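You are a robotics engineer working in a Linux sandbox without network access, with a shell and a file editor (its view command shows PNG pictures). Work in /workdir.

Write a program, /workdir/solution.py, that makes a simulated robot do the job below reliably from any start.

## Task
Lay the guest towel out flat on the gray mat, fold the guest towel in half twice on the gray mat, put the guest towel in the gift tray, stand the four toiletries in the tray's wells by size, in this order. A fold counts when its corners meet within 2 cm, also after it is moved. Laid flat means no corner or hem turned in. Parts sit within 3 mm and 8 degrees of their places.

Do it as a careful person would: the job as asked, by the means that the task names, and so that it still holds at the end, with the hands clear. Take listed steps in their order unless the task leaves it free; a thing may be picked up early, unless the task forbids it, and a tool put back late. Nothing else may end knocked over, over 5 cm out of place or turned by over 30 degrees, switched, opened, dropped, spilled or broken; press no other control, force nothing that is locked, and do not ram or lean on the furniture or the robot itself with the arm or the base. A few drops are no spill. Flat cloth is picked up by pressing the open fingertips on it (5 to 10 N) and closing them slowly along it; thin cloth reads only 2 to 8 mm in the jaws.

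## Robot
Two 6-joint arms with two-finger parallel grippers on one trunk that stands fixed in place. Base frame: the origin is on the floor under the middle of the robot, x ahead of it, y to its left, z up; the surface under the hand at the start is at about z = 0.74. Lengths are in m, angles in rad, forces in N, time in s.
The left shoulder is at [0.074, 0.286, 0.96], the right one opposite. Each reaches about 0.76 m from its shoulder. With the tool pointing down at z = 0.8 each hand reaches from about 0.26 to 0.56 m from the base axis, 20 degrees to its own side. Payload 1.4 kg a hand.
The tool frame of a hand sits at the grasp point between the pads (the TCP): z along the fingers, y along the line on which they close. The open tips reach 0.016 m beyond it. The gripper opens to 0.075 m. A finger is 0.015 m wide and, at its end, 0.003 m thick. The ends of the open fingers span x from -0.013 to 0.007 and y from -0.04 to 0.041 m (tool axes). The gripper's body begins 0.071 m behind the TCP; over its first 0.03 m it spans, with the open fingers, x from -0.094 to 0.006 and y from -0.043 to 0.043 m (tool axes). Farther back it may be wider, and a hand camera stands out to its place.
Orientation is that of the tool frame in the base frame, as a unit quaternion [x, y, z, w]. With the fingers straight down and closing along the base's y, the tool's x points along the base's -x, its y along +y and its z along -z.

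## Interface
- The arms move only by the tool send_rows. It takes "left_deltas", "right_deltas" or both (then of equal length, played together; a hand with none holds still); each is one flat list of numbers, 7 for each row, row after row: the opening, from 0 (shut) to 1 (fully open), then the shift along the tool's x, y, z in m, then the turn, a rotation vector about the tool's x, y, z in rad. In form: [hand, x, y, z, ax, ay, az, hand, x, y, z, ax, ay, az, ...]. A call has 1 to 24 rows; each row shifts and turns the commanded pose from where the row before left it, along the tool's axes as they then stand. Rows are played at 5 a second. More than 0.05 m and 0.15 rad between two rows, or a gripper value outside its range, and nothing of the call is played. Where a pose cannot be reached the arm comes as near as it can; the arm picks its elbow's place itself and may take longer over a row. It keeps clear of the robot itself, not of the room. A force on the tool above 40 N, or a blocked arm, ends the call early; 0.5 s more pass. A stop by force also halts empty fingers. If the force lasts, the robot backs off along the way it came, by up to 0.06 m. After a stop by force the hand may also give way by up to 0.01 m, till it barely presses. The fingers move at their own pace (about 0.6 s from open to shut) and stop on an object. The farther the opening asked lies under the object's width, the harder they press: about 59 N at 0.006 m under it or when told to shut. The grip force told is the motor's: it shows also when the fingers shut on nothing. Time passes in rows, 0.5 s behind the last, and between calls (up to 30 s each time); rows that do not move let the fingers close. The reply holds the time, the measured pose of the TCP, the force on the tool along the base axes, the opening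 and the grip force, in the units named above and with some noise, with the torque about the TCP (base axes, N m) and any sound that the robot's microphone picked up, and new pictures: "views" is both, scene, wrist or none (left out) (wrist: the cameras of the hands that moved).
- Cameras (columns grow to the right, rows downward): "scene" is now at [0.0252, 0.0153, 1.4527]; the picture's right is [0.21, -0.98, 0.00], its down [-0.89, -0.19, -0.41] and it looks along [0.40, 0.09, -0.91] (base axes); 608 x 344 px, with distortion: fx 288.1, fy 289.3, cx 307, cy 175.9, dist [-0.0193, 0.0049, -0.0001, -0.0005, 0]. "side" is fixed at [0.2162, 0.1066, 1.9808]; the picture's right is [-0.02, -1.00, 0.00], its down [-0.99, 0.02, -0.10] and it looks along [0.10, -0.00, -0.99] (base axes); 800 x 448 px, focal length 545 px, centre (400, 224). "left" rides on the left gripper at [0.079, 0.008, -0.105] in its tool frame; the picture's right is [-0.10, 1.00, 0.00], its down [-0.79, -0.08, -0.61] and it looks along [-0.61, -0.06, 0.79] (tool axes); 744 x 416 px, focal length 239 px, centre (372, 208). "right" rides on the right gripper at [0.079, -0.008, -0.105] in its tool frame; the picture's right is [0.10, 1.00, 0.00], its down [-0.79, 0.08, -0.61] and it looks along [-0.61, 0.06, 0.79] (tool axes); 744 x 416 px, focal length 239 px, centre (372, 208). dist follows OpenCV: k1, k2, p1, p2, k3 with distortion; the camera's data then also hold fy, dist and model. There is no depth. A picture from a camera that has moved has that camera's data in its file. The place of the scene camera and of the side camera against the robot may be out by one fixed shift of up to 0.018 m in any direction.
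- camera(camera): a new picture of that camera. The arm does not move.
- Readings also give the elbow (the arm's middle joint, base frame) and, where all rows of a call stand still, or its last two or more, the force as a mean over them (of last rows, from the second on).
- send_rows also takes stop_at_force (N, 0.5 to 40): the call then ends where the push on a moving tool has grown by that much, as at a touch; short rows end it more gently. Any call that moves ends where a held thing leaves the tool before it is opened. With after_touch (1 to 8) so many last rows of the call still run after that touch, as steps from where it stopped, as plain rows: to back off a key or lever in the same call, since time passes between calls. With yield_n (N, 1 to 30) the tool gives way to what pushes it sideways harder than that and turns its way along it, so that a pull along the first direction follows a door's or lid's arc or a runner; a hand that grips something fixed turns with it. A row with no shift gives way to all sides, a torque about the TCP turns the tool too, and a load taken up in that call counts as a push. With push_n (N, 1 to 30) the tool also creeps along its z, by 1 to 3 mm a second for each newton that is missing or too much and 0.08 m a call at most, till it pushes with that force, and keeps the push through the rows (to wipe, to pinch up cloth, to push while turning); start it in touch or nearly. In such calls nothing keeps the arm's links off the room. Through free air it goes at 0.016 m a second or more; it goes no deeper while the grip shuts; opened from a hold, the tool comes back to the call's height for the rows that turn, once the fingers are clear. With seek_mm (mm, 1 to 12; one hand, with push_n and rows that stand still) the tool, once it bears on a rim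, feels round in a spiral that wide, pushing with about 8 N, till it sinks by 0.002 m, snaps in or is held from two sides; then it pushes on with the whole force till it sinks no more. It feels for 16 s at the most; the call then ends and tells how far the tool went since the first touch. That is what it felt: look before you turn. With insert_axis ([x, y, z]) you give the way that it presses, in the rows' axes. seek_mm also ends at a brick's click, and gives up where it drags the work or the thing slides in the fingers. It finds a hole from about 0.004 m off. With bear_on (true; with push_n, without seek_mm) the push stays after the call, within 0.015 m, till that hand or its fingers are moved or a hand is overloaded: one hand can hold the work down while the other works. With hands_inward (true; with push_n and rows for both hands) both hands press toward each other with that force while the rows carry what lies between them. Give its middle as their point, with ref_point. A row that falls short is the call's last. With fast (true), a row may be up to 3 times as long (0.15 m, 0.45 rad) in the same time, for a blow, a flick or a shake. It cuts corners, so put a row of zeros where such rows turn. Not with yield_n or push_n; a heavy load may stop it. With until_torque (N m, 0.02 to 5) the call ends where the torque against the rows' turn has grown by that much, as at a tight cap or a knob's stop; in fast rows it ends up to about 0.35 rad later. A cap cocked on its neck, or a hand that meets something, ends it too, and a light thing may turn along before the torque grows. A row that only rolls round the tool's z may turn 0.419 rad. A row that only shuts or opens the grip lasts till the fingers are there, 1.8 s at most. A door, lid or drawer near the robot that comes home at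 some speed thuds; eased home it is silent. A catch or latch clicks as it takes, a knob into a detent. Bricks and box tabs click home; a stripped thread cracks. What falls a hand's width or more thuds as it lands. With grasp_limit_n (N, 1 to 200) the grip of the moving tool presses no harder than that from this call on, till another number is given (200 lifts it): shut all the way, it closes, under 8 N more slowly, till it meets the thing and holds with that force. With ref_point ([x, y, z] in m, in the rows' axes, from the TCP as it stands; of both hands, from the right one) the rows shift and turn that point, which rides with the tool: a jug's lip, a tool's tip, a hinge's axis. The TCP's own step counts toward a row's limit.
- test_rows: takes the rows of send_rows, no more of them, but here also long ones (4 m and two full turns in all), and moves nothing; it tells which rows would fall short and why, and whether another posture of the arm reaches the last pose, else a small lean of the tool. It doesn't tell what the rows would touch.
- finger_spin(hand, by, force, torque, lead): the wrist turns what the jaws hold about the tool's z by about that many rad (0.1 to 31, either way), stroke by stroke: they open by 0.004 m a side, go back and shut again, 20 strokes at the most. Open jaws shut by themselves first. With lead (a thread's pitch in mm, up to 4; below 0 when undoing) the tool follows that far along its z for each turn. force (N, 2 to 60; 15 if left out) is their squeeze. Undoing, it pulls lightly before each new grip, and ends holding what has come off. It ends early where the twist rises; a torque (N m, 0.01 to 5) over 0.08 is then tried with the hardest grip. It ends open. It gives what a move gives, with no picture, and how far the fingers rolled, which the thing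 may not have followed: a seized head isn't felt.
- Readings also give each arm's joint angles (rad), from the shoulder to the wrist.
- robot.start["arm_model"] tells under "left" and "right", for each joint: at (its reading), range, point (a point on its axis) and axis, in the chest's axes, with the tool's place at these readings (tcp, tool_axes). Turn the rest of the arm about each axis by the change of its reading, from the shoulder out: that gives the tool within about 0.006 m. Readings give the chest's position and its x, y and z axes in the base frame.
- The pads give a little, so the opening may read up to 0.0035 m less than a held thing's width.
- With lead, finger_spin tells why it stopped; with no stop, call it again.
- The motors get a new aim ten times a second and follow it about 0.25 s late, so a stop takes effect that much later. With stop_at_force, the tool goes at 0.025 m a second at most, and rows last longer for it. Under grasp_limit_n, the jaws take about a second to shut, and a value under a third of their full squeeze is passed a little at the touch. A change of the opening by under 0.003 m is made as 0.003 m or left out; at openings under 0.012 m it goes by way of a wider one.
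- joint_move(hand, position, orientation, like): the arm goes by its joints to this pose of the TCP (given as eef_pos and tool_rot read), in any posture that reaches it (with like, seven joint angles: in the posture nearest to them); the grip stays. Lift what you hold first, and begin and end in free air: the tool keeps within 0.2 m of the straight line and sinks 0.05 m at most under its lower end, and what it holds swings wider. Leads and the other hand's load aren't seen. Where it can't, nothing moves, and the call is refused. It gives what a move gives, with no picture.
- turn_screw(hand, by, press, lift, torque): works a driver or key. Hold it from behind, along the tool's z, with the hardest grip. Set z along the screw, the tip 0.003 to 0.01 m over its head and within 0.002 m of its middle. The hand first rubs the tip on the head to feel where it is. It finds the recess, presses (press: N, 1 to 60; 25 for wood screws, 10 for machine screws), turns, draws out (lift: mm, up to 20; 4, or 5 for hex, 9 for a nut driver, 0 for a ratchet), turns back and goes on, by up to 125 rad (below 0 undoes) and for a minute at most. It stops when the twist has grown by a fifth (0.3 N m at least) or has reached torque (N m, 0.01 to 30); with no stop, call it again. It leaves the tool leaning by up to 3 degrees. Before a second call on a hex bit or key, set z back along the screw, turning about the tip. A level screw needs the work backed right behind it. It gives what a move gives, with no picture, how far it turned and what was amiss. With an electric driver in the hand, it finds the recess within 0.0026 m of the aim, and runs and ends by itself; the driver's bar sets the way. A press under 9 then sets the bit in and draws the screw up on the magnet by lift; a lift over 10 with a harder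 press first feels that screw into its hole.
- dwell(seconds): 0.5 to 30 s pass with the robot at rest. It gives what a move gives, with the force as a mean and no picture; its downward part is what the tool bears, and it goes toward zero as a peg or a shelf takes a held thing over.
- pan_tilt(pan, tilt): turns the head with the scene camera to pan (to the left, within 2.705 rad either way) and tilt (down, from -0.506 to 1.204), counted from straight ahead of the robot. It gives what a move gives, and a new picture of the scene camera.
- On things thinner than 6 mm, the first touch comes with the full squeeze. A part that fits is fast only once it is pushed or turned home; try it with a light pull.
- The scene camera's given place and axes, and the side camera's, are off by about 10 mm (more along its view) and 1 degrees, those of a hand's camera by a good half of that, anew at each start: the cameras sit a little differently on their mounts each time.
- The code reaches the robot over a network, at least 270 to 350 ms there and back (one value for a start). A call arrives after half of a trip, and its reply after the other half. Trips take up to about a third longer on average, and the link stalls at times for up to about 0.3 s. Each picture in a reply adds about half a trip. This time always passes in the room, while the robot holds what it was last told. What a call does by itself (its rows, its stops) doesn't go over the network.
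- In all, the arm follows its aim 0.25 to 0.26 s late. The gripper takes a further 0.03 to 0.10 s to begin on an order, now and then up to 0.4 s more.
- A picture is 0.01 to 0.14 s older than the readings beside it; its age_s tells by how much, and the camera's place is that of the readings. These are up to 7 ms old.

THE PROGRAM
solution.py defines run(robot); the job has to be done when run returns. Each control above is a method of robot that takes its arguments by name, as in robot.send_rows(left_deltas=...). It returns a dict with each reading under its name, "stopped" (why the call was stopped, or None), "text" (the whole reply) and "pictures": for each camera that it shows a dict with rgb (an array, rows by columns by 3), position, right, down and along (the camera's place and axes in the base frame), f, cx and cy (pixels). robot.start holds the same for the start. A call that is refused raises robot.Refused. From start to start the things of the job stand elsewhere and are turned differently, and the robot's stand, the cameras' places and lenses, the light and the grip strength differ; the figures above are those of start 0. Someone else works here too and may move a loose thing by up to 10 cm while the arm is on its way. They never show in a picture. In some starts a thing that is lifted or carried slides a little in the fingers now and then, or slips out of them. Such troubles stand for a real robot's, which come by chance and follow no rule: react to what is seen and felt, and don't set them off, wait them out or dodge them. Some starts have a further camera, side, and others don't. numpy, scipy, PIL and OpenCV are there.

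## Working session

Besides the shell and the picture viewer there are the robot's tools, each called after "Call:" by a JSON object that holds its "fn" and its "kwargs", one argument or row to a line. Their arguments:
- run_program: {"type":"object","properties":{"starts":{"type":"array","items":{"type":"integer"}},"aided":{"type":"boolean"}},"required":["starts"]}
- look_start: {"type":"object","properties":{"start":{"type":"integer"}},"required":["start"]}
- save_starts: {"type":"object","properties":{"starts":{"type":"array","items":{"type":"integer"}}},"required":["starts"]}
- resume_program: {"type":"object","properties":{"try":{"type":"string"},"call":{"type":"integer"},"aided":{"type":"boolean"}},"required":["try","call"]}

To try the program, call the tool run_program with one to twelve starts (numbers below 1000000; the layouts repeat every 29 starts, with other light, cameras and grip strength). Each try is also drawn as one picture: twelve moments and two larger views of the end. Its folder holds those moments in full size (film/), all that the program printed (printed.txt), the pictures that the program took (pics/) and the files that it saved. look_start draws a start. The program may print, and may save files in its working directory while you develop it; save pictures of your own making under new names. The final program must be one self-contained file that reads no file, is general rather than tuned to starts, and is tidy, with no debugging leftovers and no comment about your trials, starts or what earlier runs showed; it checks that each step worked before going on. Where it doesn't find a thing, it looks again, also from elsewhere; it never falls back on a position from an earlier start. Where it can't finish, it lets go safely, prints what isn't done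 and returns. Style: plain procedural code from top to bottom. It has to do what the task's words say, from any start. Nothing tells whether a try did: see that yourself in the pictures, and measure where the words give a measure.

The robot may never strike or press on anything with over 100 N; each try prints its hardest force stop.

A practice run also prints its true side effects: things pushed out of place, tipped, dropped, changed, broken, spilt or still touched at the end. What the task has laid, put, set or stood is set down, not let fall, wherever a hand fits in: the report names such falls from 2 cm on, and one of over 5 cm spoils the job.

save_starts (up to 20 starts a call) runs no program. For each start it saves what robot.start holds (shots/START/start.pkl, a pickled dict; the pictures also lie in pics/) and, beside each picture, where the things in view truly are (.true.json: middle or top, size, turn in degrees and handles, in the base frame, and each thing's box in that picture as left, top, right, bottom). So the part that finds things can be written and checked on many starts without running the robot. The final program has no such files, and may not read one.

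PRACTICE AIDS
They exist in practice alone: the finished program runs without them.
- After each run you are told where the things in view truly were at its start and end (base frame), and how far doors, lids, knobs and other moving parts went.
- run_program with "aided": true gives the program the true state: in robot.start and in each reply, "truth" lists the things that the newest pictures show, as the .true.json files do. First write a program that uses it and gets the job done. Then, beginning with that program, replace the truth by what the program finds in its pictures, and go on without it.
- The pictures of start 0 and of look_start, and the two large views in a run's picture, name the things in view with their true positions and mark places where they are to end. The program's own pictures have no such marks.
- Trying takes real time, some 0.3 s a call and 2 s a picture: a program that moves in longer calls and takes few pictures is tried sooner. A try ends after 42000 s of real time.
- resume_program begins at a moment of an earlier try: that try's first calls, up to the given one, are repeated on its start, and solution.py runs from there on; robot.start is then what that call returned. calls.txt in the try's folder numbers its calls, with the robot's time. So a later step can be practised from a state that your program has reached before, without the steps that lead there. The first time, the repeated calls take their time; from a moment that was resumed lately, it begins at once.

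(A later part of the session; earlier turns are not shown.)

```bash
cd /workdir; cat src/i_fold.py; cat src/g_towel.py
```

```text
# ---------------------------------------------------------------- folding

POISE = 0.028
STRIP_HALF, PACKET_HALF = np.array([0.185, 0.062]), np.array([0.101, 0.07])


def turned_over(grip, corner, outward, inset, flap):
    """The grip as it lays its edge, turned over, on a corner that lies below; so much cloth unrolls from the fingers."""
    end = landing(corner - outward * inset, -grip["inward"], -grip["side"], flap, grip["layers"], MAT_TOP + LAYER * grip["layers"])
    return {**end, "corner": corner, "outward": outward, "tilt": grip["tilt"], "jaw": grip["jaw"] + 0.015}


def follow_edge(hand, end):
    """Shift an edge's place with the hem below it, as the slanted hand's camera has just seen that."""
    corner = edge_near(seen(hand), end["corner"], -end["inward"], end["outward"], MAT_TOP + 0.003)
    log("edge", end["corner"], corner, fingertip(hand))
    tw("hover")
    if corner is not None:
        end.update(spot=end["spot"] + corner - end["corner"], corner=corner)


def follow_corner(hand, end, limit):
    """Shift an edge's place with the corner below it, as the hand's camera has just seen that."""
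    level = end["floor"] + 0.5 * (end["floor"] - MAT_TOP) - 0.002
    corner = corner_near(seen(hand), end["corner"], -end["inward"], end["outward"], level)
    log("far", hand, end["corner"], corner, (fingertip(hand)[:2] - (end["corner"] if corner is None else corner)) @ end["inward"], fingertip(hand)[2] - MAT_TOP)
    if corner is not None and length(corner - end["corner"]) < limit:
        end.update(spot=end["spot"] + corner - end["corner"], corner=corner)


def follow_hem(ends, hands, limit, gap):
    """Let these hands follow their corners, and keep the two places a gap apart, so that the held hem isn't stretched."""
    for hand in hands:
        follow_corner(hand, ends[hand], limit)
    apart = ends["left"]["spot"] - ends["right"]["spot"]
    log("gap", length(apart) - gap)
    for hand, end in ends.items():
        end["spot"] = end["spot"] - SIDE[hand] * unit(apart) * (length(apart) - gap) / 2
    tw("hover")


def lay_on(ends, gap):
    """Line the held hem up with the corners below while the layers still slide on each other, then set it straight down."""
    follow_hem(ends, HANDS, 0.05, gap)
    for hand, end in ends.items():
        fit_turn(hand, end)
    for stop in ((0.034, 0.042, 0.3), (0.006, 0.058, 0.1)):
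        if not carry({h: [hover(end, *stop)] * 3 for h, end in ends.items()}, 0.015, "wrist"):
            return False
        follow_hem(ends, HANDS, 0.018, gap)
    move({h: [clamp_step(end, 0.0, UP * POISE, 3)] for h, end in ends.items()})
    for k in range(3):
        goals = {h: clamp_step(end, 0.0, UP * POISE)[:2] for h, end in ends.items()}
        off = {h: goal for h, goal in goals.items() if not k or length(goal[0] - measured(h)[0]) > 0.003}
        if not off or not correct(off, "wrist"):
            break
        follow_hem(ends, off, 0.018, gap)
    set_down(ends, POISE, 0.035)
    return True


def first_fold(rim):
    """Lift the near hem, which draws the far one within reach, and lay it on that."""
    near_left, near_right, _, _ = corners_of(rim)
    along = unit(near_left - near_right)
    ahead, grips, ends = -left_of(along), {}, {}

    def track_of(grip):
        return [hover(grip, *stop) for stop in ((0.0, 0.03, 0.3), (-0.02, 0.15, 0.2), (0.0, 0.11, 0.0), (0.04, 0.075, -0.3))]
    for hand, corner in (("right", near_right), ("left", near_left)):
        grips[hand] = clamp(corner - SIDE[hand] * along * INSET, ahead, -1, play=0.15)
        steady_tilt(hand, grips[hand], track_of)
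    if not take(grips, rim):
        return False
    gap = length(fingertip("left") - fingertip("right")) - V["slack"]
    if not carry({h: track_of(grip) + track_of(grip)[-1:] for h, grip in grips.items()}, 0.025, "wrist"):
        return False
    for hand, grip in grips.items():
        outward, flap = SIDE[hand] * along, V["flap1"][hand] + 0.009 * (ramp(grip_width(hand), 0.0025, 0.0029) - 1)
        ends[hand] = turned_over(grip, grip["spot"] + ahead * 0.135 + outward * INSET, outward, INSET + SIDE[hand] * V["glide"], flap)
    return lay_on(ends, gap)


def slant_for(hand, end, height, slope, most, jaw):
    """The largest cant with which a hand can set an edge down and slip out from under it, and what it then lacks in reach or room."""
    cants = np.arange(most, 0.25, -0.05)
    tip, (yaw, _, tilt) = hover(end, 0.0, height, 0.0)
    axes = grip_axes(np.column_stack([np.full(len(cants), yaw), end["side"] * cants, np.full(len(cants), tilt)]))
    lack = sum(shortfall(hand, tip + at(-end["inward"], slope) * out, axes, jaw) for out in np.linspace(0, way_out(end, slope), 5))
    return cants[lack.argmin()], lack.min()


def second_fold(rim):
    """Lay the strip's left end on its right one. The fingers roll over with it, so that its two layers stay together."""
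    near_moves, _, stays, moves = corners_of(rim)
    along = unit(stays - moves)
    grip = clamp(moves + unit(near_moves - moves) * 0.027, along, -1, 0.05, 2, play=0.15)
    radius, high = (length(stays - moves) - 0.09) / 2, LONG / 2 - 0.045

    def track_of(grip):
        arc = ((0.7, 0.4), (1.1, 0.2), (1.5, 0.0), (1.85, -0.2), (2.15, -0.35))
        return [hover(grip, 0.012, 0.035, 0.5)] + [hover(grip, radius * (1 - np.cos(a)), high * np.sin(a), cant) for a, cant in arc]
    log("fold2", steady_tilt("left", grip, track_of))
    track = track_of(grip)
    if not take({"left": grip}, rim, V["squeeze"]) or not carry({"left": track + track[-1:]}, 0.025, "wrist"):
        return False
    end = turned_over(grip, stays, left_of(along), 0.024 - V["across2"], 0.04 + V["short2"])
    follow_corner("left", end, 0.08)
    end["turn"] = grip["turn"] * [1, 1, 0]
    cant = slant_for("left", end, 0.016, 0.15, 0.95, 0.028)[0]
    if not carry({"left": [hover(end, 0.025, 0.075, 0.45)] * 2}, 0.015, "wrist"):
        return False
    follow_corner("left", end, 0.03)
    if not carry({"left": [hover(end, 0.004, 0.045, cant)] * 2}, 0.015, "wrist"):
        return False
    follow_edge("left", end)
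    cant = slant_for("left", end, 0.016, 0.15, cant, 0.028)[0]
    move({"left": [air_step("left", *hover(end, 0.0, 0.027, cant), rows=3)]})
    for k in range(3):
        goal = air_step("left", *hover(end, 0.0, 0.027, cant))[:2]
        if k and length(goal[0] - measured("left")[0]) < 0.003 or not correct({"left": goal}, "wrist"):
            break
        follow_edge("left", end)
    tw("held2")
    slip_out("left", end, 0.011, 0.15, 0.012)
    return True


# ---------------------------------------------------------------- carrying the folded towel

def packet_grip(make, pose, half, side, floor):
    """A grip on the folded towel's open end; its frame's x runs to that end, and the corners lie to the left."""
    grip = make(from_frame(half - [0, V["inset3"]], pose), -ray(pose[2]), side, V["depth3"], 4, play=0.1, floor=floor)
    if floor > MAT_TOP:
        grip["jaw"] = grip["depth"] + 0.008
    return {**grip, "pose": pose, "hang": 2 * half[0] - grip["depth"] - 0.01, "cant": V["cant3"], "force": V["force3"]}


def laying_packet(end):
    """The track that brushes the hanging packet down, and slants the fingers so that they can slip out."""
    hang, cant = end["hang"], end["cant"]
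    return laying(end, hang, V["drag3"])[:2] + [hover(end, hang + V["drag3"] - 0.08, hang - 0.05, 0.7 * cant), hover(end, 0.0, 0.03, cant)]


def strain(hand, grip):
    """What a grip on all layers costs a hand: it holds them best upright, within easy reach."""
    out = grip["spot"] - arm_base(hand)
    return fit_turn(hand, grip) + 3 * abs(grip["turn"][1]) + 3 * max(length(out) - 0.42, 0) + 0.1 * abs(wrap(grip["yaw"] - heading(out)))


def landing_strain(hand, end):
    """Choose the hand's tilt and cant for laying the packet down and the slope at which it leaves; tells what they cost."""
    options = []
    for tilt in (0.0, 0.12, -0.12, 0.25, -0.25):
        for slope in (0.45, 0.75, 1.1):
            cant, lack = slant_for(hand, {**end, "turn": (end["yaw"], tilt, 0.0)}, 0.02, slope, end["cant"], 0.036)
            options.append((4 * abs(tilt) + 6 * max(0.72 - cant, 0) + 0.6 * (slope - 0.45) + 10 * (lack > 0) + lack, tilt, cant, slope))
    cost, tilt, cant, slope = min(options)
    end.update(turn=np.array([end["yaw"], tilt, 0.0]), cant=cant, slope=slope)
    if cost < 12:
        cost += max(eased(hand, tip, wish, 0.008)[1] for tip, wish in laying_packet(end))
    return cost + 2 * max(length(end["spot"] - arm_base(hand)) - 0.42, 0)


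def landings(half, goals, floor):
    """For each hand and each side of its jaws, the cheapest way to lay the packet down at one of the goals."""
    found = []
    for hand in HANDS:
        for side in (1, -1):
            ends = [packet_grip(landing, goal, half, side, floor) for goal in goals]
            costs = [landing_strain(hand, end) for end in ends]
            found.append((min(costs) + 0.8 * (side < 0), hand, ends[np.argmin(costs)]))
    log("landings", [(round(float(c), 2), h, e["side"], round(float(e["cant"]), 2), round(float(e["pose"][2]), 2)) for c, h, e in found])
    return sorted(found, key=lambda option: option[0])


def plan_carry(pose, half, options):
    """The cheapest way from a pose to one of the landings: its cost, the hand, and the two grips."""
    plans = []
    for cost, hand, end in options:
        grip = packet_grip(clamp, pose, half, end["side"], ground(pose[:2]))
        plans.append((cost + strain(hand, grip), hand, grip, end))
    return min(plans, key=lambda plan: plan[0])


def tray_poses(half):
    """The two ways in which the folded towel can lie in the tray's compartment, with the spare length at its open end.

    They allow for the way it hangs aslant from a grip near its corners."""
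    middle = from_frame(COMPARTMENT, state["tray"])
    lead = np.array([0.004 - np.clip(0.107 - half[0], 0, 0.015), V["aside3"]])
    return [np.append(from_frame(lead, np.append(middle, lie)), lie + V["yaw3"]) for lie in state["tray"][2] + np.array([0.5, -0.5]) * np.pi]


def handy_pose(pose, half, options):
    """A pose on the mat, near this one, from which the folded towel goes best to one of the landings, and what that costs."""
    found = [(np.inf, pose)]
    for turned in -np.array([0.5, 0.65, 0.8, 1.0, 1.15]) * np.pi:
        goals = [np.append(spot, state["place"][2] + turned) for spot in from_frame(plan_grid(0.03, (0.08, -0.16), (0.18, 0.15)).reshape(-1, 2), state["place"])]
        edges = np.array([from_frame(box_points([*-half, 0], [*half, 0], (5, 5, 1))[:, :2], goal) for goal in goals])
        free = (room_around(edges).min(1) > 0.035) & (box_distance(in_frame(edges, state["mat"]), MAT).max(1) < -0.01)
        for cost, hand, end in options[:2]:
            grips = [packet_grip(clamp, goal, half, end["side"], MAT_TOP) for goal in np.array(goals)[free]]
            prices = [3 * max(length(grip["spot"] - arm_base(hand)) - 0.4, 0) + 3 * max(0.3 - grip["spot"][0], 0) + length(grip["pose"][:2] - pose[:2])
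                      + 0.1 * abs(wrap(grip["pose"][2] - pose[2])) for grip in grips]
            found += [(cost + prices[k] + strain(hand, grips[k]), grips[k]["pose"]) for k in np.argsort(prices)[:12:3]]
    log("handy", min(found, key=lambda option: option[0]))
    return min(found, key=lambda option: option[0])[::-1]


def follow_tray(end):
    """Shift a landing in the tray with the tray, if the head's picture shows that it has been moved."""
    before, tray = state["tray"], tray_near(without_load(look("scene")))
    log("tray now", None if tray is None else tray - before)
    if tray is not None and 0.015 < length(tray[:2] - before[:2]) < 0.13 and abs(wrap(tray[2] - before[2])) < 0.5:
        note_tray(tray)
        turned = wrap(tray[2] - before[2])
        end.update(spot=from_frame(in_frame(end["spot"], before), tray), inward=ray(heading(end["inward"]) + turned), turn=end["turn"] + [turned, 0, 0])


def carry_packet(rim, hand, grip, end):
    """Hang the folded towel up by all its layers at its open end, and lay it down as the end grip tells."""
    log("carry", hand, grip["side"], grip["turn"], end["turn"], end["cant"], end["slope"], end["pose"])
    if not take({hand: grip}, rim, V["squeeze3"]):
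        return False
    tw("nipped")
    hang, (top, wish) = end["hang"], laying_packet(end)[0]
    passed = np.linspace(grip["spot"] + grip["inward"] * 0.8 * hang, top[:2], 20)
    under = [solid[3] for solid in state["solids"].values() if box_distance(in_frame(passed, solid[0]), solid[1]).min() < 0.13]
    high = max(max(under + [MAT_TOP]) + hang + 0.04, top[2])
    stops = (0.005, 0.04, 0.6), (0.25 * hang, 0.7 * hang, 0.4), (0.7 * hang, hang + 0.02, 0.2), (0.8 * hang, high - grip["floor"], 0.0)
    if not carry({hand: [hover(grip, *stop) for stop in stops]}, 0.03):
        return False
    log("hanging", grip_width(hand))
    first, places = aimed_angles(hand), sweep(hand, aimed_tip(hand), at(top, high), 4)
    if not carry({hand: [(place, first + (unwound(hand, top, wish) - first) * k / 4) for k, place in enumerate(places)]}, 0.04):
        return False
    if end["floor"] > MAT_TOP:
        follow_tray(end)
    track = laying_packet(end)
    if not carry({hand: track[:1] * 4}, 0.03, DEV_BOTH):
        return False
    tw("over4")
    if not carry({hand: track}, 0.022):
        return False
    settle({hand: air_step(hand, *track[-1])[:2]}, 0.004, 1)
    slip_out(hand, end, 0.013, end["slope"], V["widen3"])
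    state["open"] = heading(-end["inward"])
    return True

# ---------------------------------------------------------------- seeing the towel

LONG, SHORT, CLOTH_TOP = 0.376, 0.258, 0.745


def cloth(view):
    glare = (view["rgb"][..., 2] > 245) * (view["yellow"] < -0.04)
    return ramp(np.maximum(-view["yellow"], 2.6 * view["red"] * glare), 0.12, 0.22) * (view["red"] > -0.05) * ~view["hidden"]


def outline(view, centre, size, cell, z=CLOTH_TOP):
    """The rim of the largest patch of cloth around a place, anticlockwise, and which of its points are really seen."""
    grid = plan_grid(cell, centre - size, centre + size)
    pixels = project(view, at(grid, z))
    mask = grown(grown(sample(cloth(view), pixels) > 0.5, 1), -1)
    rims = cv2.findContours(mask.astype(np.uint8), cv2.RETR_EXTERNAL, cv2.CHAIN_APPROX_NONE)[0]
    rim = max(rims, key=cv2.contourArea)[:, 0, ::-1] if rims else []
    if len(rim) * cell < 0.08:
        return None, None
    blind = sample(view["hidden"], pixels, 1.0) > 0
    blind[[0, -1]] = blind[:, [0, -1]] = True
    points, shown = grid[rim[:, 0], rim[:, 1]], ~grown(blind, 3)[rim[:, 0], rim[:, 1]]
    run = np.append(0, np.cumsum(length(np.roll(points, -1, 0) - points)))
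    even = np.searchsorted(run, np.arange(0, run[-1], 0.002)) % len(points)
    points, shown = points[even], shown[even]
    return (points, shown) if area(points) > 0 else (points[::-1], shown[::-1])


def area(rim):
    return 0.5 * (left_of(rim) * np.roll(rim, -1, 0)).sum()


def bends(rim, span):
    """Which way an anticlockwise rim runs on and back from each of its points, and the angle within."""
    onward, back = unit(np.roll(rim, -span, 0) - rim), unit(np.roll(rim, span, 0) - rim)
    return onward, back, np.arctan2((left_of(onward) * back).sum(1), (onward * back).sum(1)) % (2 * np.pi)


def tips(rim, shown):
    """The rim's pointed places: where, their angle, and which way the rim runs on from them and back."""
    span = min(16, len(rim) // 5)
    angle = bends(rim, span)[2]
    sharpest = (angle == ndimage.minimum_filter1d(angle, span, mode="wrap")) & (angle < 2.3) & shown
    found = []
    for k in np.nonzero(sharpest)[0]:
        around = np.roll(rim, span + 2 - k, 0)[:2 * span + 5]
        on, back = unit(around[-3:].mean(0) - around[span + 5:span + 8].mean(0)), unit(around[:3].mean(0) - around[span - 3:span].mean(0))
        nose = around[span - 3:span + 8]
        found.append(dict(at=nose[np.argmin(nose @ (on + back))], angle=angle[k], index=k, on=on, back=back))
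    return found


def towel_outline(thick=0.004):
    """The rim of the towel, which lies so thick, and which of its points are really seen; looks from elsewhere if it has to."""
    for view in other_views():
        rim, shown = outline(view, state["mat"][:2], 0.6, 0.002, MAT_TOP + thick)
        if rim is not None:
            floor = ground(rim.mean(0))
            return (rim, shown) if floor == MAT_TOP else outline(view, state["mat"][:2], 0.6, 0.002, floor + thick)
    raise LookupError("the towel is not to be seen")


def drift(view, rim, spot, size, z=CLOTH_TOP):
    """How far a hand camera sees the cloth around a spot shifted from this rim; None where they don't match."""
    near, shown = outline(view, spot, size + 0.03, 0.0015, z)
    near = [] if near is None else near[shown & (length(near - spot) < size)]
    if len(near) < 15:
        return None
    tree, shift = cKDTree(np.vstack([rim, (rim + np.roll(rim, 1, 0)) / 2])), np.zeros(2)
    for cell, blur in ((0.003, 0.005), (0.0005, 0.003)):
        shifts = shift + plan_grid(cell, [-6 * cell] * 2, [6.5 * cell] * 2).reshape(-1, 2)
        match = np.exp(-0.5 * (tree.query(near - shifts[:, None])[0] / blur) ** 2).mean(1)
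        shift = shifts[np.argmax(match - (length(shifts) / 0.05) ** 2)]
    return shift if match.max() > 0.35 else None


def bow(rim, a, b):
    """How far the rim strays from the straight line between two of its points."""
    first, last = (np.argmin(length(rim - p)) for p in (a, b))
    between = np.roll(rim, -first, 0)[:(last - first) % len(rim) + 1]
    return np.abs((between - a) @ left_of(unit(b - a))).max()


def corners_of(rim):
    """Where the sides of a four-sided rim meet: near left, near right, far right, far left."""
    angle = wrap(np.radians(cv2.minAreaRect(rim.astype(np.float32))[2]), np.pi / 2)
    corners = []
    for k in np.argmax(rim @ ray(angle + np.pi * np.array([0.75, 1.25, 1.75, 0.25])).T, 0):
        around = np.roll(rim, -k, 0)
        sides = [cv2.fitLine(part.astype(np.float32), cv2.DIST_L2, 0, 1e-4, 1e-4)[:, 0] for part in (around[7:35], around[-34:-6])]
        normals = np.array([left_of(side[:2]) for side in sides])
        square = abs(np.linalg.det(normals)) > 0.7
        corners.append(np.linalg.solve(normals, [n @ side[2:] for n, side in zip(normals, sides)]) if square else rim[k])
    return np.array(corners, float)


def unevenness(rim, shown, size):
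    """How far the rim is from a rectangle of this size (ahead, sideways); 1 is the limit."""
    corners = corners_of(rim)
    after = np.roll(corners, -1, 0)
    sides = length(after - corners) - np.tile(size[::-1] - 0.007, 2)
    diagonals = length(corners[:2] - corners[2:]) - length(size - 0.007)
    cut = cKDTree(rim).query(corners)[0]
    bows = [bow(rim, a, b) for a, b in zip(corners, after)]
    return np.array([np.abs(sides).max() / 0.015, np.abs(diagonals).max() / 0.018, cut.max() / 0.0088, max(bows) / 0.016, 2.0 * (~shown).any()])


def corner_near(view, guess, ahead, outward, z):
    """Where a hand camera sees the corner that points ahead and outward, near a guess; None if it doesn't."""
    rim, shown = outline(view, guess, 0.09, 0.0015, z)
    if rim is None or not shown.any():
        return None
    a, b = ((rim[shown] - guess) @ np.column_stack([ahead, outward])).T
    tip = np.argmax(a + 0.6 * b)
    hem = a[(np.abs(b - b[tip] + 0.025) < 0.017) & (np.abs(a - a[tip]) < 0.012)]
    side = b[(np.abs(a - a[tip] + 0.017) < 0.01) & (np.abs(b - b[tip]) < 0.01)]
    return guess + ahead * np.median(hem) + outward * np.median(side) if min(len(hem), len(side)) > 3 else None


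def edge_near(view, guess, ahead, outward, z):
    """Like corner_near, for a corner that is hidden: by the hem that runs up to it."""
    rim, shown = outline(view, guess - outward * 0.04, 0.09, 0.0015, z)
    a, b = ((rim[shown] - guess) @ np.column_stack([ahead, outward])).T if rim is not None else np.zeros((2, 0))
    on = (np.abs(a) < 0.035) & (np.abs(b + 0.047) < 0.035)
    if on.sum() < 12:
        return None
    a, b = a[on], b[on]
    slope = ((a - a.mean()) * (b - b.mean())).sum() / (((b - b.mean()) ** 2).sum() + 0.002)
    return guess + ahead * np.median(a - slope * b)


def packet_pose(rim, expected):
    """The middle and heading of a four-sided rim, the heading nearest to an expected one, and half its length and width."""
    angle = expected + wrap(np.radians(cv2.minAreaRect(rim.astype(np.float32))[2]) - expected, np.pi / 2)
    low, high = np.percentile(in_frame(rim, np.array([0.0, 0.0, angle])), [2, 98], axis=0)
    return np.append(from_frame((low + high) / 2, np.array([0.0, 0.0, angle])), angle), (high - low) / 2


def steps_along(light):
    """How sharply a picture changes from row to row, along the straight piece that shows it best."""
    v, u = np.meshgrid(np.arange(-14, 15), np.arange(-14, 15))
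    found = []
    for slope in np.linspace(-0.6, 0.6, 11):
        across, along = u * np.cos(slope) + v * np.sin(slope), v * np.cos(slope) - u * np.sin(slope)
        odd = across * np.exp(-0.5 * (across / 1.2) ** 2 - 0.5 * (along / 6) ** 2)
        found.append(np.abs(cv2.filter2D(light, -1, (2 * odd / np.abs(odd).sum()).astype(np.float32))))
    return np.max(found, 0)


def corner_stack(view, guess, axes, z):
    """The top layer's corner and those that stick out from under it, along two outward axes, and how smooth the top is.

    None if the picture doesn't show them."""
    cell = 0.00075
    grid = plan_grid(cell, (-0.085, -0.085), (0.04, 0.04))
    pixels = project(view, at(guess + grid @ axes, z))
    on, blind = grown(grown(sample(cloth(view), pixels) > 0.5, 2), -2), sample(view["hidden"], pixels, 1.0) > 0
    if blind[length(grid + 0.008) < 0.02].any() or on.mean() < 0.15:
        return None
    light = sample(view["light"], pixels)
    steps = steps_along(light), steps_along(light.T.copy()).T
    strength = np.maximum(*steps)
    limit = max(0.012, 3 * np.percentile(strength[on], 25))
    labels = ndimage.label(grown(on & (strength < limit), -1))[0]
    top = labels == 1 + np.bincount(labels[(grid < -0.025).all(-1)], minlength=2)[1:].argmax()
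    i, j = np.unravel_index(np.argmax(np.where(top, grid.sum(-1), -1)), top.shape)
    runs = steps[0][i:, max(j - 4, 0):j + 1].mean(1), steps[1][max(i - 4, 0):i + 1, j:].mean(0)
    corner = grid[i, j] + cell * np.array([np.argmax((run > limit) & (run >= np.roll(run, -1))) for run in runs])
    inner = (np.abs(grid - corner + 0.028) < 0.02).all(-1) & ~grown(blind, 8)
    rim = max(cv2.findContours(grown(grown(on, -1), 1).astype(np.uint8), cv2.RETR_EXTERNAL, cv2.CHAIN_APPROX_NONE)[0], key=len)
    rim = grid[rim[:, 0, 1], rim[:, 0, 0]]
    rim = rim if area(rim) > 0 else rim[::-1]
    onward, back, angle = bends(rim, 7)
    sharp = (angle == ndimage.minimum_filter1d(angle, 7, mode="wrap")) & (angle < 2.15) & ((onward + back).max(1) < 0.2)
    outer = np.vstack([rim[sharp & (rim > -0.045).all(1)], rim[np.argmax(rim.sum(1))]])
    return np.vstack([corner + [0.0012, 0.0], outer - 0.001]), top[inner].sum() / max(inner.sum(), 300)


def widest(points):
    return length(points[:, None] - points).max()


def peek_at_stack(corner, axes, z):
    """Look down on stacked corners with a hand's camera; returns what corner_stack tells, or None."""
    middle, options = corner - 0.01 * axes.sum(0), []
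    for hand in [h for h in HANDS if length(middle - arm_base(h)) < 0.68]:
        for extra, eye in ((0.0, (0.02, 0.02, 0.16)), (0.5, (0.02, 0.02, 0.19)), (0.6, (-0.01, 0.03, 0.17)), (0.6, (0.03, -0.01, 0.17))):
            goal, cost = peek_pose(hand, at(middle + eye[:2] @ axes, z + eye[2]), at(middle, z))
            options.append((cost + extra + 2 * length(middle - arm_base(hand)) + 0.3 * (hand == "right"), hand, goal))
    for cost, hand, goal in sorted(options, key=lambda option: option[0])[:4]:
        park([other for other in HANDS if other != hand])
        if cost < 12 and travel({hand: goal}, JAW, "wrist"):
            found = corner_stack(seen(hand), corner, axes, z)
            dev_stack(found, corner, axes, cost)
            if found:
                return found
    return None
```

```bash
cd /workdir; cat src/a_base.py src/b_move.py src/f_hand.py
```

```text
import re
import time

import numpy as np
import cv2
from scipy import ndimage
from scipy.spatial import cKDTree
from scipy.spatial.transform import Rotation

HANDS = ("left", "right")
SIDE = {"left": 1.0, "right": -1.0}
UP = np.array([0.0, 0.0, 1.0])
JAW = 0.075
TIP = 0.016
TABLE = 0.74

state = {}


def unit(v):
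    v = np.asarray(v, float)
    return v / np.maximum(np.linalg.norm(v, axis=-1, keepdims=True), 1e-12)


def length(v):
    return np.linalg.norm(v, axis=-1)


def turn(vector):
    return cv2.Rodrigues(np.asarray(vector, float))[0]


def turn_vector(matrix):
    return Rotation.from_matrix(matrix).as_rotvec()


def wrap(angle, period=2 * np.pi):
    return (angle + period / 2) % period - period / 2


def heading(v):
    return float(np.arctan2(v[1], v[0]))


def ray(angle):
    return np.stack([np.cos(angle), np.sin(angle)], -1)


def left_of(v):
    return np.asarray(v)[..., 1::-1] * [-1, 1]


def at(xy, z):
    xy = np.asarray(xy, float)[..., :2]
    return np.concatenate([xy, np.zeros_like(xy[..., :1]) + np.asarray(z)[..., None]], -1)


# ---------------------------------------------------------------- the arms

LOW = np.array([-2.58, -1.535, 0.035, -1.535, 0.035, -2.059])
HIGH = np.array([3.02, 2.059, 3.054, 1.535, 3.106, 2.059])
UPPER_ARM, FOREARM, CROOK = 0.264, np.hypot(0.245, 0.06), np.arctan2(0.06, 0.245)
WRIST = np.array([-0.044, 0.0, -0.1664])


def arm_base(hand):
    return np.array([0.06, 0.3 * SIDE[hand]])


def bearing(hand, p):
    return heading(np.asarray(p)[:2] - arm_base(hand))


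def tool_axes(yaw, tilt=0.0, toward=0.0):
    """Fingers down, turned by yaw, then leaned so that they point toward a heading."""
    lean = turn(np.array([np.sin(toward), -np.cos(toward), 0.0]) * tilt)
    return lean @ turn(UP * yaw) @ np.diag([-1.0, 1.0, -1.0])


def joint_angles(hand, p, R):
    """Joint angles for tool poses (any leading shape), and the arm's spare length."""
    wrist = p + R @ WRIST
    d = wrist[..., :2] - arm_base(hand)
    azimuth = np.arctan2(d[..., 1], d[..., 0])
    out = at(ray(azimuth), 0.0)
    across = at(left_of(out), 0.0)
    z = R[..., 2]
    pitch = np.arctan2((z * out).sum(-1), z[..., 2]) % (2 * np.pi)
    hinge = out * np.cos(pitch)[..., None] - UP * np.sin(pitch)[..., None]
    swing = np.arcsin(np.clip((z * across).sum(-1), -1, 1))
    roll = np.arctan2(-(hinge * R[..., 1]).sum(-1), (hinge * R[..., 0]).sum(-1))
    r = length(d) - 0.02 - 0.074 * np.sin(pitch)
    h = wrist[..., 2] - 0.96 - 0.074 * np.cos(pitch)
    span = np.hypot(r, h)
    bend = np.arccos(np.clip((span ** 2 - UPPER_ARM ** 2 - FOREARM ** 2) / (2 * UPPER_ARM * FOREARM), -1, 1))
    shoulder = np.arctan2(r, h) - np.arctan2(FOREARM * np.sin(bend), UPPER_ARM + FOREARM * np.cos(bend))
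    elbow = bend + CROOK
    s = SIDE[hand]
    q = np.stack([-s * azimuth, shoulder, elbow, pitch - shoulder - elbow, np.pi / 2 + s * swing, -s * roll], -1)
    return q, UPPER_ARM + FOREARM - span


def reach_margin(hand, p, R):
    """How far inside its limits the arm is at these poses, in rad; below zero is out of reach."""
    q, spare = joint_angles(hand, p - state["error"][hand][7:10], R)
    q -= state["error"][hand][:6] * [-SIDE[hand], 1, 1, 1, -SIDE[hand], -SIDE[hand]]
    return np.minimum(np.minimum(q - LOW, HIGH - q).min(-1), spare * 10)


def joint_lines(hand, p, R):
    """Each joint's axis, a point on it, and the lever at which the hand's weight bends it."""
    q = joint_angles(hand, p, R)[0]
    out = at(ray(-SIDE[hand] * q[0]), 0.0)
    across = at(left_of(out), 0.0)
    pitches = np.array([np.pi / 2, q[1], q[1] + q[2] - CROOK, q[1:4].sum(), q[1:4].sum() + np.pi / 2])
    links = np.outer(np.sin(pitches), out) + np.outer(np.cos(pitches), UP)
    points = at(arm_base(hand), 0.96) + np.cumsum(links * [[0.02], [UPPER_ARM], [FOREARM], [0.074], [0]], 0)
    points = np.vstack([at(arm_base(hand), 0.96), points])
    levers = (points[5] + 0.05 * R[:, 2] - points) @ out * [0, 1, 1, 1, 0, 0]
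    return [UP, across, across, across, links[4], R[:, 2]], points, levers


def true_pose(hand, p, R, error=None, lines=None):
    """Where the tool really is at a reading; error holds six joint offsets, a sag and a shift."""
    error = state["error"][hand] if error is None else error
    axes, points, levers = lines or joint_lines(hand, p, R)
    for k in range(5, -1, -1):
        bent = turn(axes[k] * (error[k] + error[6] * levers[k]))
        p, R = points[k] + bent @ (p - points[k]), bent @ R
    return p + error[7:10], R


def reading_for(hand, p, R):
    """The reading at which the tool really is at this pose."""
    read_p, read_R = p, R
    for _ in range(4):
        got_p, got_R = true_pose(hand, read_p, read_R)
        read_p, read_R = read_p + p - got_p, turn(turn_vector(R @ got_R.T)) @ read_R
    return read_p, read_R


# ---------------------------------------------------------------- moving

def reading(hand, reply=None):
    reply = reply or state["reply"]
    return np.array(reply[hand + "_eef_pos"]), Rotation.from_quat(reply[hand + "_tool_rot"]).as_matrix()


def measured(hand):
    return true_pose(hand, *reading(hand))


def fingertip(hand):
    p, R = measured(hand)
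    return p + R[:, 2] * TIP


def grip_width(hand):
    return state["reply"][hand + "_grip_width"]


def begin(robot):
    state.clear()
    state.update(robot=robot, reply=robot.start, head=np.zeros(6), cast={}, solids={}, things={}, berth=0.0, began=time.monotonic())
    state["error"] = {h: np.zeros(13) for h in HANDS}
    state["mount"] = {h: np.zeros(3) for h in HANDS}
    state["sent"] = {h: reading(h) for h in HANDS}
    state["aim"] = {h: reading(h) for h in HANDS}
    state["jaw"] = {h: min(grip_width(h), JAW) for h in HANDS}


def spent():
    """The share of its time that the job has used."""
    return max(state["reply"]["time_s"] / V["limit"], (time.monotonic() - state["began"]) / 36000)


def step(p=None, R=None, jaw=None, rows=1):
    """One leg of a path; what is left out stays as it was."""
    return p, R, jaw, rows


def move(paths, speed=0.045, views=None, **options):
    """Play paths of equally many legs, one for each hand that moves; speed is in m a row.

    Returns whether they were played to their end."""
    fast = speed > 0.045
    spin = 0.33 if fast else 0.125
    poses = {h: [(*state["aim"][h], state["jaw"][h])] for h in paths}
    for legs in zip(*paths.values()):
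        ends, count = {}, 1
        for hand, (p, R, jaw, rows) in zip(paths, legs):
            p0, R0, jaw0 = poses[hand][-1]
            shift = np.zeros(3) if p is None else np.asarray(p, float) - p0
            twist = np.zeros(3) if R is None else turn_vector(R0.T @ R)
            ends[hand] = shift, twist, 0.0 if jaw is None else jaw - jaw0
            count = max(count, rows, int(np.ceil(max(length(shift) / speed, length(twist) / spin) - 1e-6)))
        for hand, (shift, twist, widen) in ends.items():
            p0, R0, jaw0 = poses[hand][-1]
            poses[hand] += [(p0 + shift * t, R0 @ turn(twist * t), jaw0 + widen * t)
                            for t in np.arange(1, count + 1) / count]
    total, first, misses = len(next(iter(poses.values()))) - 1, 0, 0
    while first < total:
        last = min(first + 24, total)
        call, sent = dict(options), {}
        for hand, track in poses.items():
            rows, sent[hand] = [], [state["sent"][hand]]
            for before, (p, R, jaw) in zip(track[first:last], track[first + 1:last + 1]):
                p0, R0 = sent[hand][-1]
                still = length(p - before[0]) < 1e-9 and np.abs(R - before[1]).max() < 1e-9
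                p1, R1 = (p0, R0) if still else reading_for(hand, p, R)
                shift, twist = R0.T @ (p1 - p0), turn_vector(R0.T @ R1) * (not still)
                scale = 1 / max(1, length(shift) / (0.149 if fast else 0.0495), length(twist) / (0.44 if fast else 0.148))
                rows += [np.clip(jaw / JAW, 0, 1), *shift * scale, *twist * scale]
                sent[hand].append((p0 + R0 @ shift * scale, R0 @ turn(twist * scale)))
            call[hand + "_deltas"] = [float(v) for v in rows]
        if fast:
            call["fast"] = True
        if views and last == total:
            call["views"] = views
        reply = state["reply"] = state["robot"].send_rows(**call)
        short = {h: int(row) for h, row in re.findall(r"(left|right) hand out of reach.*?row (\d+)", reply["text"])}
        played = min(short.values(), default=last - first)
        for hand, track in poses.items():
            state["sent"][hand] = sent[hand][played]
            state["aim"][hand], state["jaw"][hand] = track[first + played][:2], track[first + played][2]
            p, R = reading(hand)
            astray = length(p - sent[hand][played][0]) > (0.05 if state["jaw"][hand] == 0 else 0.03)
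            if reply["stopped"] or hand in short or "push_n" in options or astray:
                row = np.argmin([length(q - p) + 0.1 * length(turn_vector(R.T @ Q)) - 1e-6 * k
                                 for k, (q, Q) in enumerate(sent[hand])])
                state["sent"][hand] = p, R if hand in short or reply["stopped"] else sent[hand][row][1]
                state["aim"][hand] = true_pose(hand, *state["sent"][hand])
                if reply["stopped"]:
                    state["jaw"][hand] = track[first + max(row, 1)][2]
        first, misses = first + max(played, 1), misses + bool(short)
        if reply["stopped"] or misses > 8:
            return False
    return all(length(state["aim"][h][0] - track[-1][0]) < 0.015 for h, track in poses.items()) or not short


def correct(goals, views=None, gain=1.0):
    """Aim the soft arms past their goals (position and axes) by what they miss.

    Each joint comes to rest from the same side every time, so that its friction repeats."""
    paths = {}
    for hand, (p, R) in goals.items():
        (now_p, now_R), (aim_p, aim_R) = measured(hand), state["aim"][hand]
        shift, twist = p - now_p, turn_vector(R @ now_R.T)
        aim_p = aim_p + shift * min(gain, 0.04 / max(length(shift), 1e-9))
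        aim_R = turn(twist * min(0.8 * gain, 0.15 / max(length(twist), 1e-9))) @ aim_R
        back = true_pose(hand, aim_p, aim_R, np.array([1, -1, -1, 1, -1, 1, 0, 0, 0, 0]) * 0.012)
        paths[hand] = [step(*back, rows=2), step(), step(aim_p, aim_R, rows=2), step(rows=3)]
    return move(paths, views=views)


def settle(goals, within=0.002, tries=2):
    for _ in range(tries):
        off = {h: (p, R) for h, (p, R) in goals.items()
               if length(p - measured(h)[0]) > within or length(turn_vector(R @ measured(h)[1].T)) > 0.025}
        if not off or not correct(off):
            break


# ---------------------------------------------------------------- room for the hands

PLATE_EDGE, PLATE_TOP, PLATE_HALF = 0.16, 0.875, 0.45
SAFE, ROLL = 0.875, 1.95
EASES = np.stack(np.meshgrid([0, 0.12, -0.12, 0.25, -0.25, 0.45, -0.45, 0.7, -0.7], np.arange(-18, 19) * 0.08,
                             np.arange(-18, 19) * 0.08), -1).reshape(-1, 3)


def grip_axes(angles):
    """Tool axes from yaw, cant (the fingers lean along their closing line) and tilt (they lean toward the yaw)."""
    return Rotation.from_euler("ZXY", np.asarray(angles, float) * [1, 1, -1] + [0, 0, np.pi]).as_matrix()


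def grip_angles(R):
    yaw, cant, rest = Rotation.from_matrix(R).as_euler("ZXY")
    return np.array([yaw, cant, wrap(np.pi - rest)])


def box_points(low, high, count):
    grid = np.stack(np.meshgrid(*[np.linspace(a, b, n) for a, b, n in zip(low, high, count)], indexing="ij"), -1)
    return grid[((grid == low) | (grid == high)).any(-1)]


def hand_points(hand, jaw):
    """Points on the fingers, the gripper's body, the camera and the wrist, in the tool frame."""
    along = np.linspace(0.15, 1, 6)[:, None, None]
    base = box_points([-0.06, 0, -0.06], [0.013, 0.026, -0.06], (4, 2, 1))
    tip = np.column_stack([np.interp(base[:, 0], [-0.06, 0.013], [-0.007, 0.007]), base[:, 1] / 8, np.full(len(base), TIP)])
    finger = np.vstack([(tip + along * (base - tip)).reshape(-1, 3), [-0.09, 0.028, -0.06]]) + [0, jaw / 2, 0]
    camera = box_points([-0.012, -0.012, -0.018], [0.018, 0.012, 0.012], (2, 2, 2)) @ turn([0, 0.66, 0])
    camera = np.vstack([camera, np.outer([0.3, 0.6], [-0.09, 0, 0.02])]) + [0.088, 0.009 * SIDE[hand], -0.116]
    ring = at(ray(np.arange(8) * np.pi / 4) * 0.04, 0.0) + WRIST * [1, 1, 0]
    return np.vstack([finger, finger * [1, -1, 1], box_points([-0.097, -0.046, -0.105], [0.009, 0.046, -0.069], (5, 5, 2)),
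                      camera, ring - UP * 0.13, ring - UP * 0.17, ring - UP * 0.21])


def clearance(points, without=()):
    """How far points are from the table, the robot's plate and all that stands on the table."""
    x, z = points[..., 0], points[..., 2]
    gap = np.minimum(z - MAT_TOP, np.maximum(x - PLATE_EDGE, np.maximum(z - PLATE_TOP, np.abs(points[..., 1]) - PLATE_HALF)))
    for name, (pose, half, rounding, top) in state["solids"].items():
        low = z < top + 0.02
        if name not in without and low.any():
            beside = box_distance(in_frame(points[low], pose), half) - rounding - state["berth"] * (rounding > 0)
            gap[low] = np.minimum(gap[low], np.maximum(beside, z[low] - top))
    return gap


def shortfall(hand, tips, axes, jaw=0.0, without=()):
    """By how much fingertip poses miss the arm's reach or the room that the hand needs; zero where they don't."""
    places = tips - axes[..., 2] * TIP
    lack = np.maximum(1 - reach_margin(hand, places, axes) / 0.09, 0)
    tried = np.argsort(lack, kind="stable")[:np.clip((lack == 0).sum(), 12, 300)]
    points = hand_points(hand, jaw)
    room = clearance(places[tried, None] + points @ axes[tried].transpose(0, 2, 1), without)
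    lack += 20
    lack[tried] += np.maximum(np.minimum(0.007, (TIP - points[:, 2]) * 0.1) - room, 0).max(-1) / 0.003 - 20
    return np.where(lack < 1e-9, 0.0, lack)


def cheapest(options, cost, lack_of):
    """The cheapest option that lacks nothing, and its cost; failing that, the nearest one, at a cost above 10."""
    best = None, np.inf
    for part in filter(len, np.split(np.argsort(cost), [1, 40, 300, 1200, 4000])):
        lack = lack_of(options[part])
        price = np.where(lack > 0, 10 + lack + 0.1 * cost[part], cost[part])
        if price.min() < best[1]:
            best = options[part[price.argmin()]], price.min()
        if best[1] < 10:
            break
    return best


def eased(hand, tip, wish, jaw=0.0, without=()):
    """The angles nearest to the wished ones that reach and room allow at a fingertip place, and their cost."""
    yaw = bearing(hand, tip) + np.clip(wrap(wish[0] - bearing(hand, tip)), -ROLL, ROLL)
    options = np.array([yaw, wish[1], wish[2]]) + EASES
    cost = length(EASES * [1.2, 0.45, 1]) + 5 * (np.abs(options[:, 1]) > 1.45)
    return cheapest(options, cost, lambda angles: shortfall(hand, tip, grip_axes(angles), jaw, without))


def tip_step(tip, R, jaw=None, rows=1):
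    return step(np.asarray(tip) - R[:, 2] * TIP, R, jaw, rows)


def air_step(hand, tip, wish, jaw=None, rows=1):
    angles = eased(hand, tip, wish, state["jaw"][hand] if jaw is None else jaw)[0]
    return tip_step(tip, grip_axes(angles), jaw, rows)


def aimed_tip(hand):
    p, R = state["aim"][hand]
    return p + R[:, 2] * TIP


def unwound(hand, tip, angles):
    """The angles with the yaw as the wrist has to turn to it."""
    return np.array([bearing(hand, tip) + wrap(angles[0] - bearing(hand, tip)), angles[1], angles[2]])


def aimed_angles(hand):
    return unwound(hand, aimed_tip(hand), grip_angles(state["aim"][hand][1]))


def sweep(hand, start, end, count):
    """Evenly spaced places from one to another that keep round the arm's own base."""
    run = np.linspace(0, 1, count + 1)
    turned, out = (a + (b - a) * run for a, b in zip(*[(bearing(hand, p), length(p[:2] - arm_base(hand))) for p in (start, end)]))
    return at(arm_base(hand) + ray(turned) * out[:, None], start[2] + (end[2] - start[2]) * run)


def way(hand, tip, wish, jaw=None):
    """A path over everything on the table to a fingertip place."""
    start, first, last = aimed_tip(hand), aimed_angles(hand), unwound(hand, tip, wish)
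    near = length(tip[:2] - start[:2]) < 0.04 and abs(last[0] - first[0]) < 0.3
    places = sweep(hand, *(at(p, max(p[2], 0 if near else SAFE)) for p in (start, tip)), 4)
    path = [air_step(hand, place, first + (last - first) * k / 4, jaw if k == 4 else None) for k, place in enumerate(places)]
    return path + [air_step(hand, tip, wish, jaw)]


def travel(goals, jaw=None, views=None):
    """Take hands to their goals (fingertip place and wished angles) by way of a safe height."""
    rest = [step(rows=3 if views else 1)]
    there = move({h: way(h, np.asarray(tip, float), wish, jaw) + rest for h, (tip, wish) in goals.items()}, 0.09, views)
    for hand in goals:
        (p, R), (sent_p, sent_R) = reading(hand), state["sent"][hand]
        if length(p - sent_p) > 0.014 or length(turn_vector(R @ sent_R.T)) > 0.05:
            state["sent"][hand], state["aim"][hand] = (p, R), measured(hand)
    return there


def park(hands):
    """Take hands out of the way and of the head's view: together, and where that fails, one after the other."""
    for group in [hands] + [[hand] for hand in hands] * 2:
        away = [h for h in group if length(state["aim"][h][0] - PARK[h][0]) > 0.03]
        if away:
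            travel({h: (PARK[h][0] - UP * TIP, grip_angles(PARK[h][1])) for h in away}, JAW)


def peek_pose(hand, eye, target):
    """The fingertip place and angles with which a hand's camera shows a target from a place, and their cost."""
    eye = at(eye, max(eye[2], (PLATE_TOP + 0.05) * (eye[0] < PLATE_EDGE + 0.06)))
    angles = np.stack(np.meshgrid(bearing(hand, eye) + np.linspace(-1.9, 1.9, 27), np.linspace(-0.9, 0.9, 7),
                                  np.linspace(-0.6, 1.0, 17)), -1).reshape(-1, 3)
    axes = grip_axes(angles)
    sight = (target - eye) @ axes
    tips = eye - axes @ [0.079, 0.008 * SIDE[hand], -0.105 - TIP]
    ahead, aside = np.arctan2(-sight[:, 0], sight[:, 2]), np.abs(sight[:, 1] / length(sight))
    cost = 8 * np.maximum(np.abs(ahead - 0.5) - 0.28, 0) + 2 * aside ** 2 + 8 * ramp(ahead, 0.3, 0.45) * np.maximum(aside - 0.08, 0)
    cost += np.abs(angles - aimed_angles(hand) * [1, 0, 0]) @ [0.1, 0.5, 0.2]
    cost += 20 * (tips[:, 2] - np.abs(axes[:, 2, 1]) * JAW / 2 < target[2] + 0.028)
    best, price = cheapest(np.arange(len(cost)), cost, lambda k: shortfall(hand, tips[k], axes[k], JAW))
    return (tips[best], angles[best]), price
```

```bash
cd /workdir; sed -n 262,350p src/h_cloth.py
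```

```text
def room_around(points):
    """How far these places on the mat are from all that stands on it."""
    return np.min([box_distance(in_frame(points, pose), half) - rounding for pose, half, rounding, _ in state["solids"].values()], 0)


def work_place():
    """Where the flat towel lies best for both hands: the middle of its near hem, and the heading across it."""
    mat, options = state["mat"], []
    near, edges = max(0.014 - MAT[0], 0.255 - mat[0]), box_points([0, -LONG / 2, 0], [SHORT, LONG / 2, 0], (9, 9, 1))[:, :2]
    places = np.array([np.append(from_frame([near, v], mat), mat[2]) for v in np.arange(-0.15, MAT[1] - LONG / 2 - 0.02, 0.01)])
    rooms = np.array([room_around(from_frame(edges, place)).min() for place in places])
    for k in np.nonzero(rooms >= min(0.025, rooms.max()))[0][:8]:
        place = places[k]
        grip = clamp(from_frame([0.0, INSET - LONG / 2], place), ray(place[2]), -1)
        far = turned_over(grip, from_frame([SHORT / 2 + 0.022, -LONG / 2], place), -left_of(ray(mat[2])), INSET + 0.01, DEPTH)
        cost = fit_turn("right", grip) + fit_turn("right", far)
        cost += fit_turn("left", clamp(from_frame([0.09, -LONG / 2], place), left_of(ray(mat[2])), 1, 0.035, 2, 0.15))
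        options.append(cost - 8 * min(rooms[k], 0.045) + 2 * place[1])
    log("place", np.round(options, 2))
    return places[rooms >= min(0.025, rooms.max())][np.argmin(options)]


def depths(rim, cell=0.015):
    """Places on the cloth, and how far within its rim they lie."""
    spots = plan_grid(cell, rim.min(0), rim.max(0)).reshape(-1, 2)
    within = np.array([cv2.pointPolygonTest(rim.astype(np.float32), spot, True) for spot in spots.astype(np.float32).tolist()])
    return spots[within > 0], within[within > 0]


def fetch(rim):
    """Take the towel by a ridge in its middle, lift it clear of everything and hold it over the work place."""
    spots, within = depths(rim)
    walls = clearance(at(spots, FLOOR + 0.009))
    options = []
    for spot in spots[np.argsort(-np.minimum(within, 0.035) - 2 * np.minimum(np.where(walls < 0.009, walls - 0.04, 0), 0) + 0.1 * length(spots - rim.mean(0)))[:6]]:
        for hand in HANDS:
            for inward in ray(bearing(hand, spot) + np.array([0.5, 0.25, 0.75]) * np.pi):
                grip = nip(spot - inward * 0.025, inward, 1, 0.05, ground(spot))
                options.append((fit_turn(hand, grip) + length(spot - arm_base(hand)) + DICE.random(), hand, grip))
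    _, hand, grip = min(options, key=lambda option: option[0])
    log("fetch", _, hand, grip["spot"])
    if take({hand: grip}, rim) and grip_width(hand) < 0.024:
        top, yaw = from_frame([0.14, -0.06], state["place"]), aimed_angles(hand)[0]
        stops = (grip["spot"], 0.08), (grip["spot"], 0.25), (0.8 * grip["spot"] + 0.2 * top, 0.38), (top, 0.38)
        carry({hand: [(at(xy, MAT_TOP + z), (yaw, 0.0, 3.2 * max(z - 0.11, 0))) for xy, z in stops]}, 0.03)


def corner_clamp(tip, onward, side, inset=INSET, depth=DEPTH):
    """A grip on the hem that runs on from a tip, or on the one that runs back from it."""
    along = tip["on"] if onward else tip["back"]
    grip = clamp(tip["at"] + along * inset, left_of(along) * (1 if onward else -1), side, depth, play=0.45)
    return {**grip, "inset": inset, "corner": tip["at"], "onward": onward}


def free_corner(rim, shown, place, pull, chance):
    """A grip for the left hand on what looks most like a free corner; chance varies the choice.

    A pull above zero favours corners near a place, one below zero those far from it."""
    options = []
    for tip in tips(rim, shown):
        looks = 0.8 * abs(tip["angle"] - 1.57) + pull * length(tip["at"] - place) - 2 * (pull > 0) + 3 * tip["at"][0] + chance * DICE.random()
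        for side in (1, -1):
            grip = corner_clamp(tip, False, side)
            options.append((looks + 0.3 * fit_turn("left", grip) + 0.3 * (side > 0), grip))
    cost, grip = min(options, key=lambda option: option[0], default=(np.inf, None))
    return grip if cost < 1.5 + chance else None


def anchor_for(middle):
    """Where a swung corner is best put down: well away from the heap, on its near right, and handy for the right hand."""
    place = state["place"]
    spots = from_frame(plan_grid(0.015, (0.0, -LONG / 2 - 0.06), (0.11, 0.0)).reshape(-1, 2), place)
    far, room = length(spots - middle), room_around(spots)
    cost = 6 * np.abs(spots[:, 0] - middle[0] + 0.09) + 30 * np.maximum(0.295 - far, 0) + 1.5 * np.maximum(far - 0.32, 0)
    cost += 15 * np.maximum(0.045 - room, 0) + 10 * (room < 0.025) + 6 * np.maximum(length(spots - arm_base("right")) - 0.54, 0)
    best = np.argsort(cost)[:8]
    cost = cost[best] + [0.6 * fit_turn("right", clamp(spot + [0.0, INSET], ray(place[2]), -1)) for spot in spots[best]]
    return np.append(spots[best[cost.argmin()]], place[2] + 0.2)


def swing(grip, middle, low):
    """Open the heap by the held corner, which ends within the right hand's reach; returns where, or None.

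    Low, the corner peels the heap open over its far side; otherwise the towel is hung up and trailed out."""
    top = from_frame([0.13, LONG / 2 + 0.07], state["place"])
    anchor = anchor_for(middle if low else top)
    end = landing(from_frame([INSET, 0.0], anchor), left_of(ray(anchor[2])), -grip["side"] if low else 1, play=0.9)
    log("anchor", anchor, anchor[:2] - middle, fit_turn("left", end), end["turn"])
    start, first, last = aimed_tip("left")[:2], aimed_angles("left")[0], unwound("left", end["spot"], end["turn"])[0]
```

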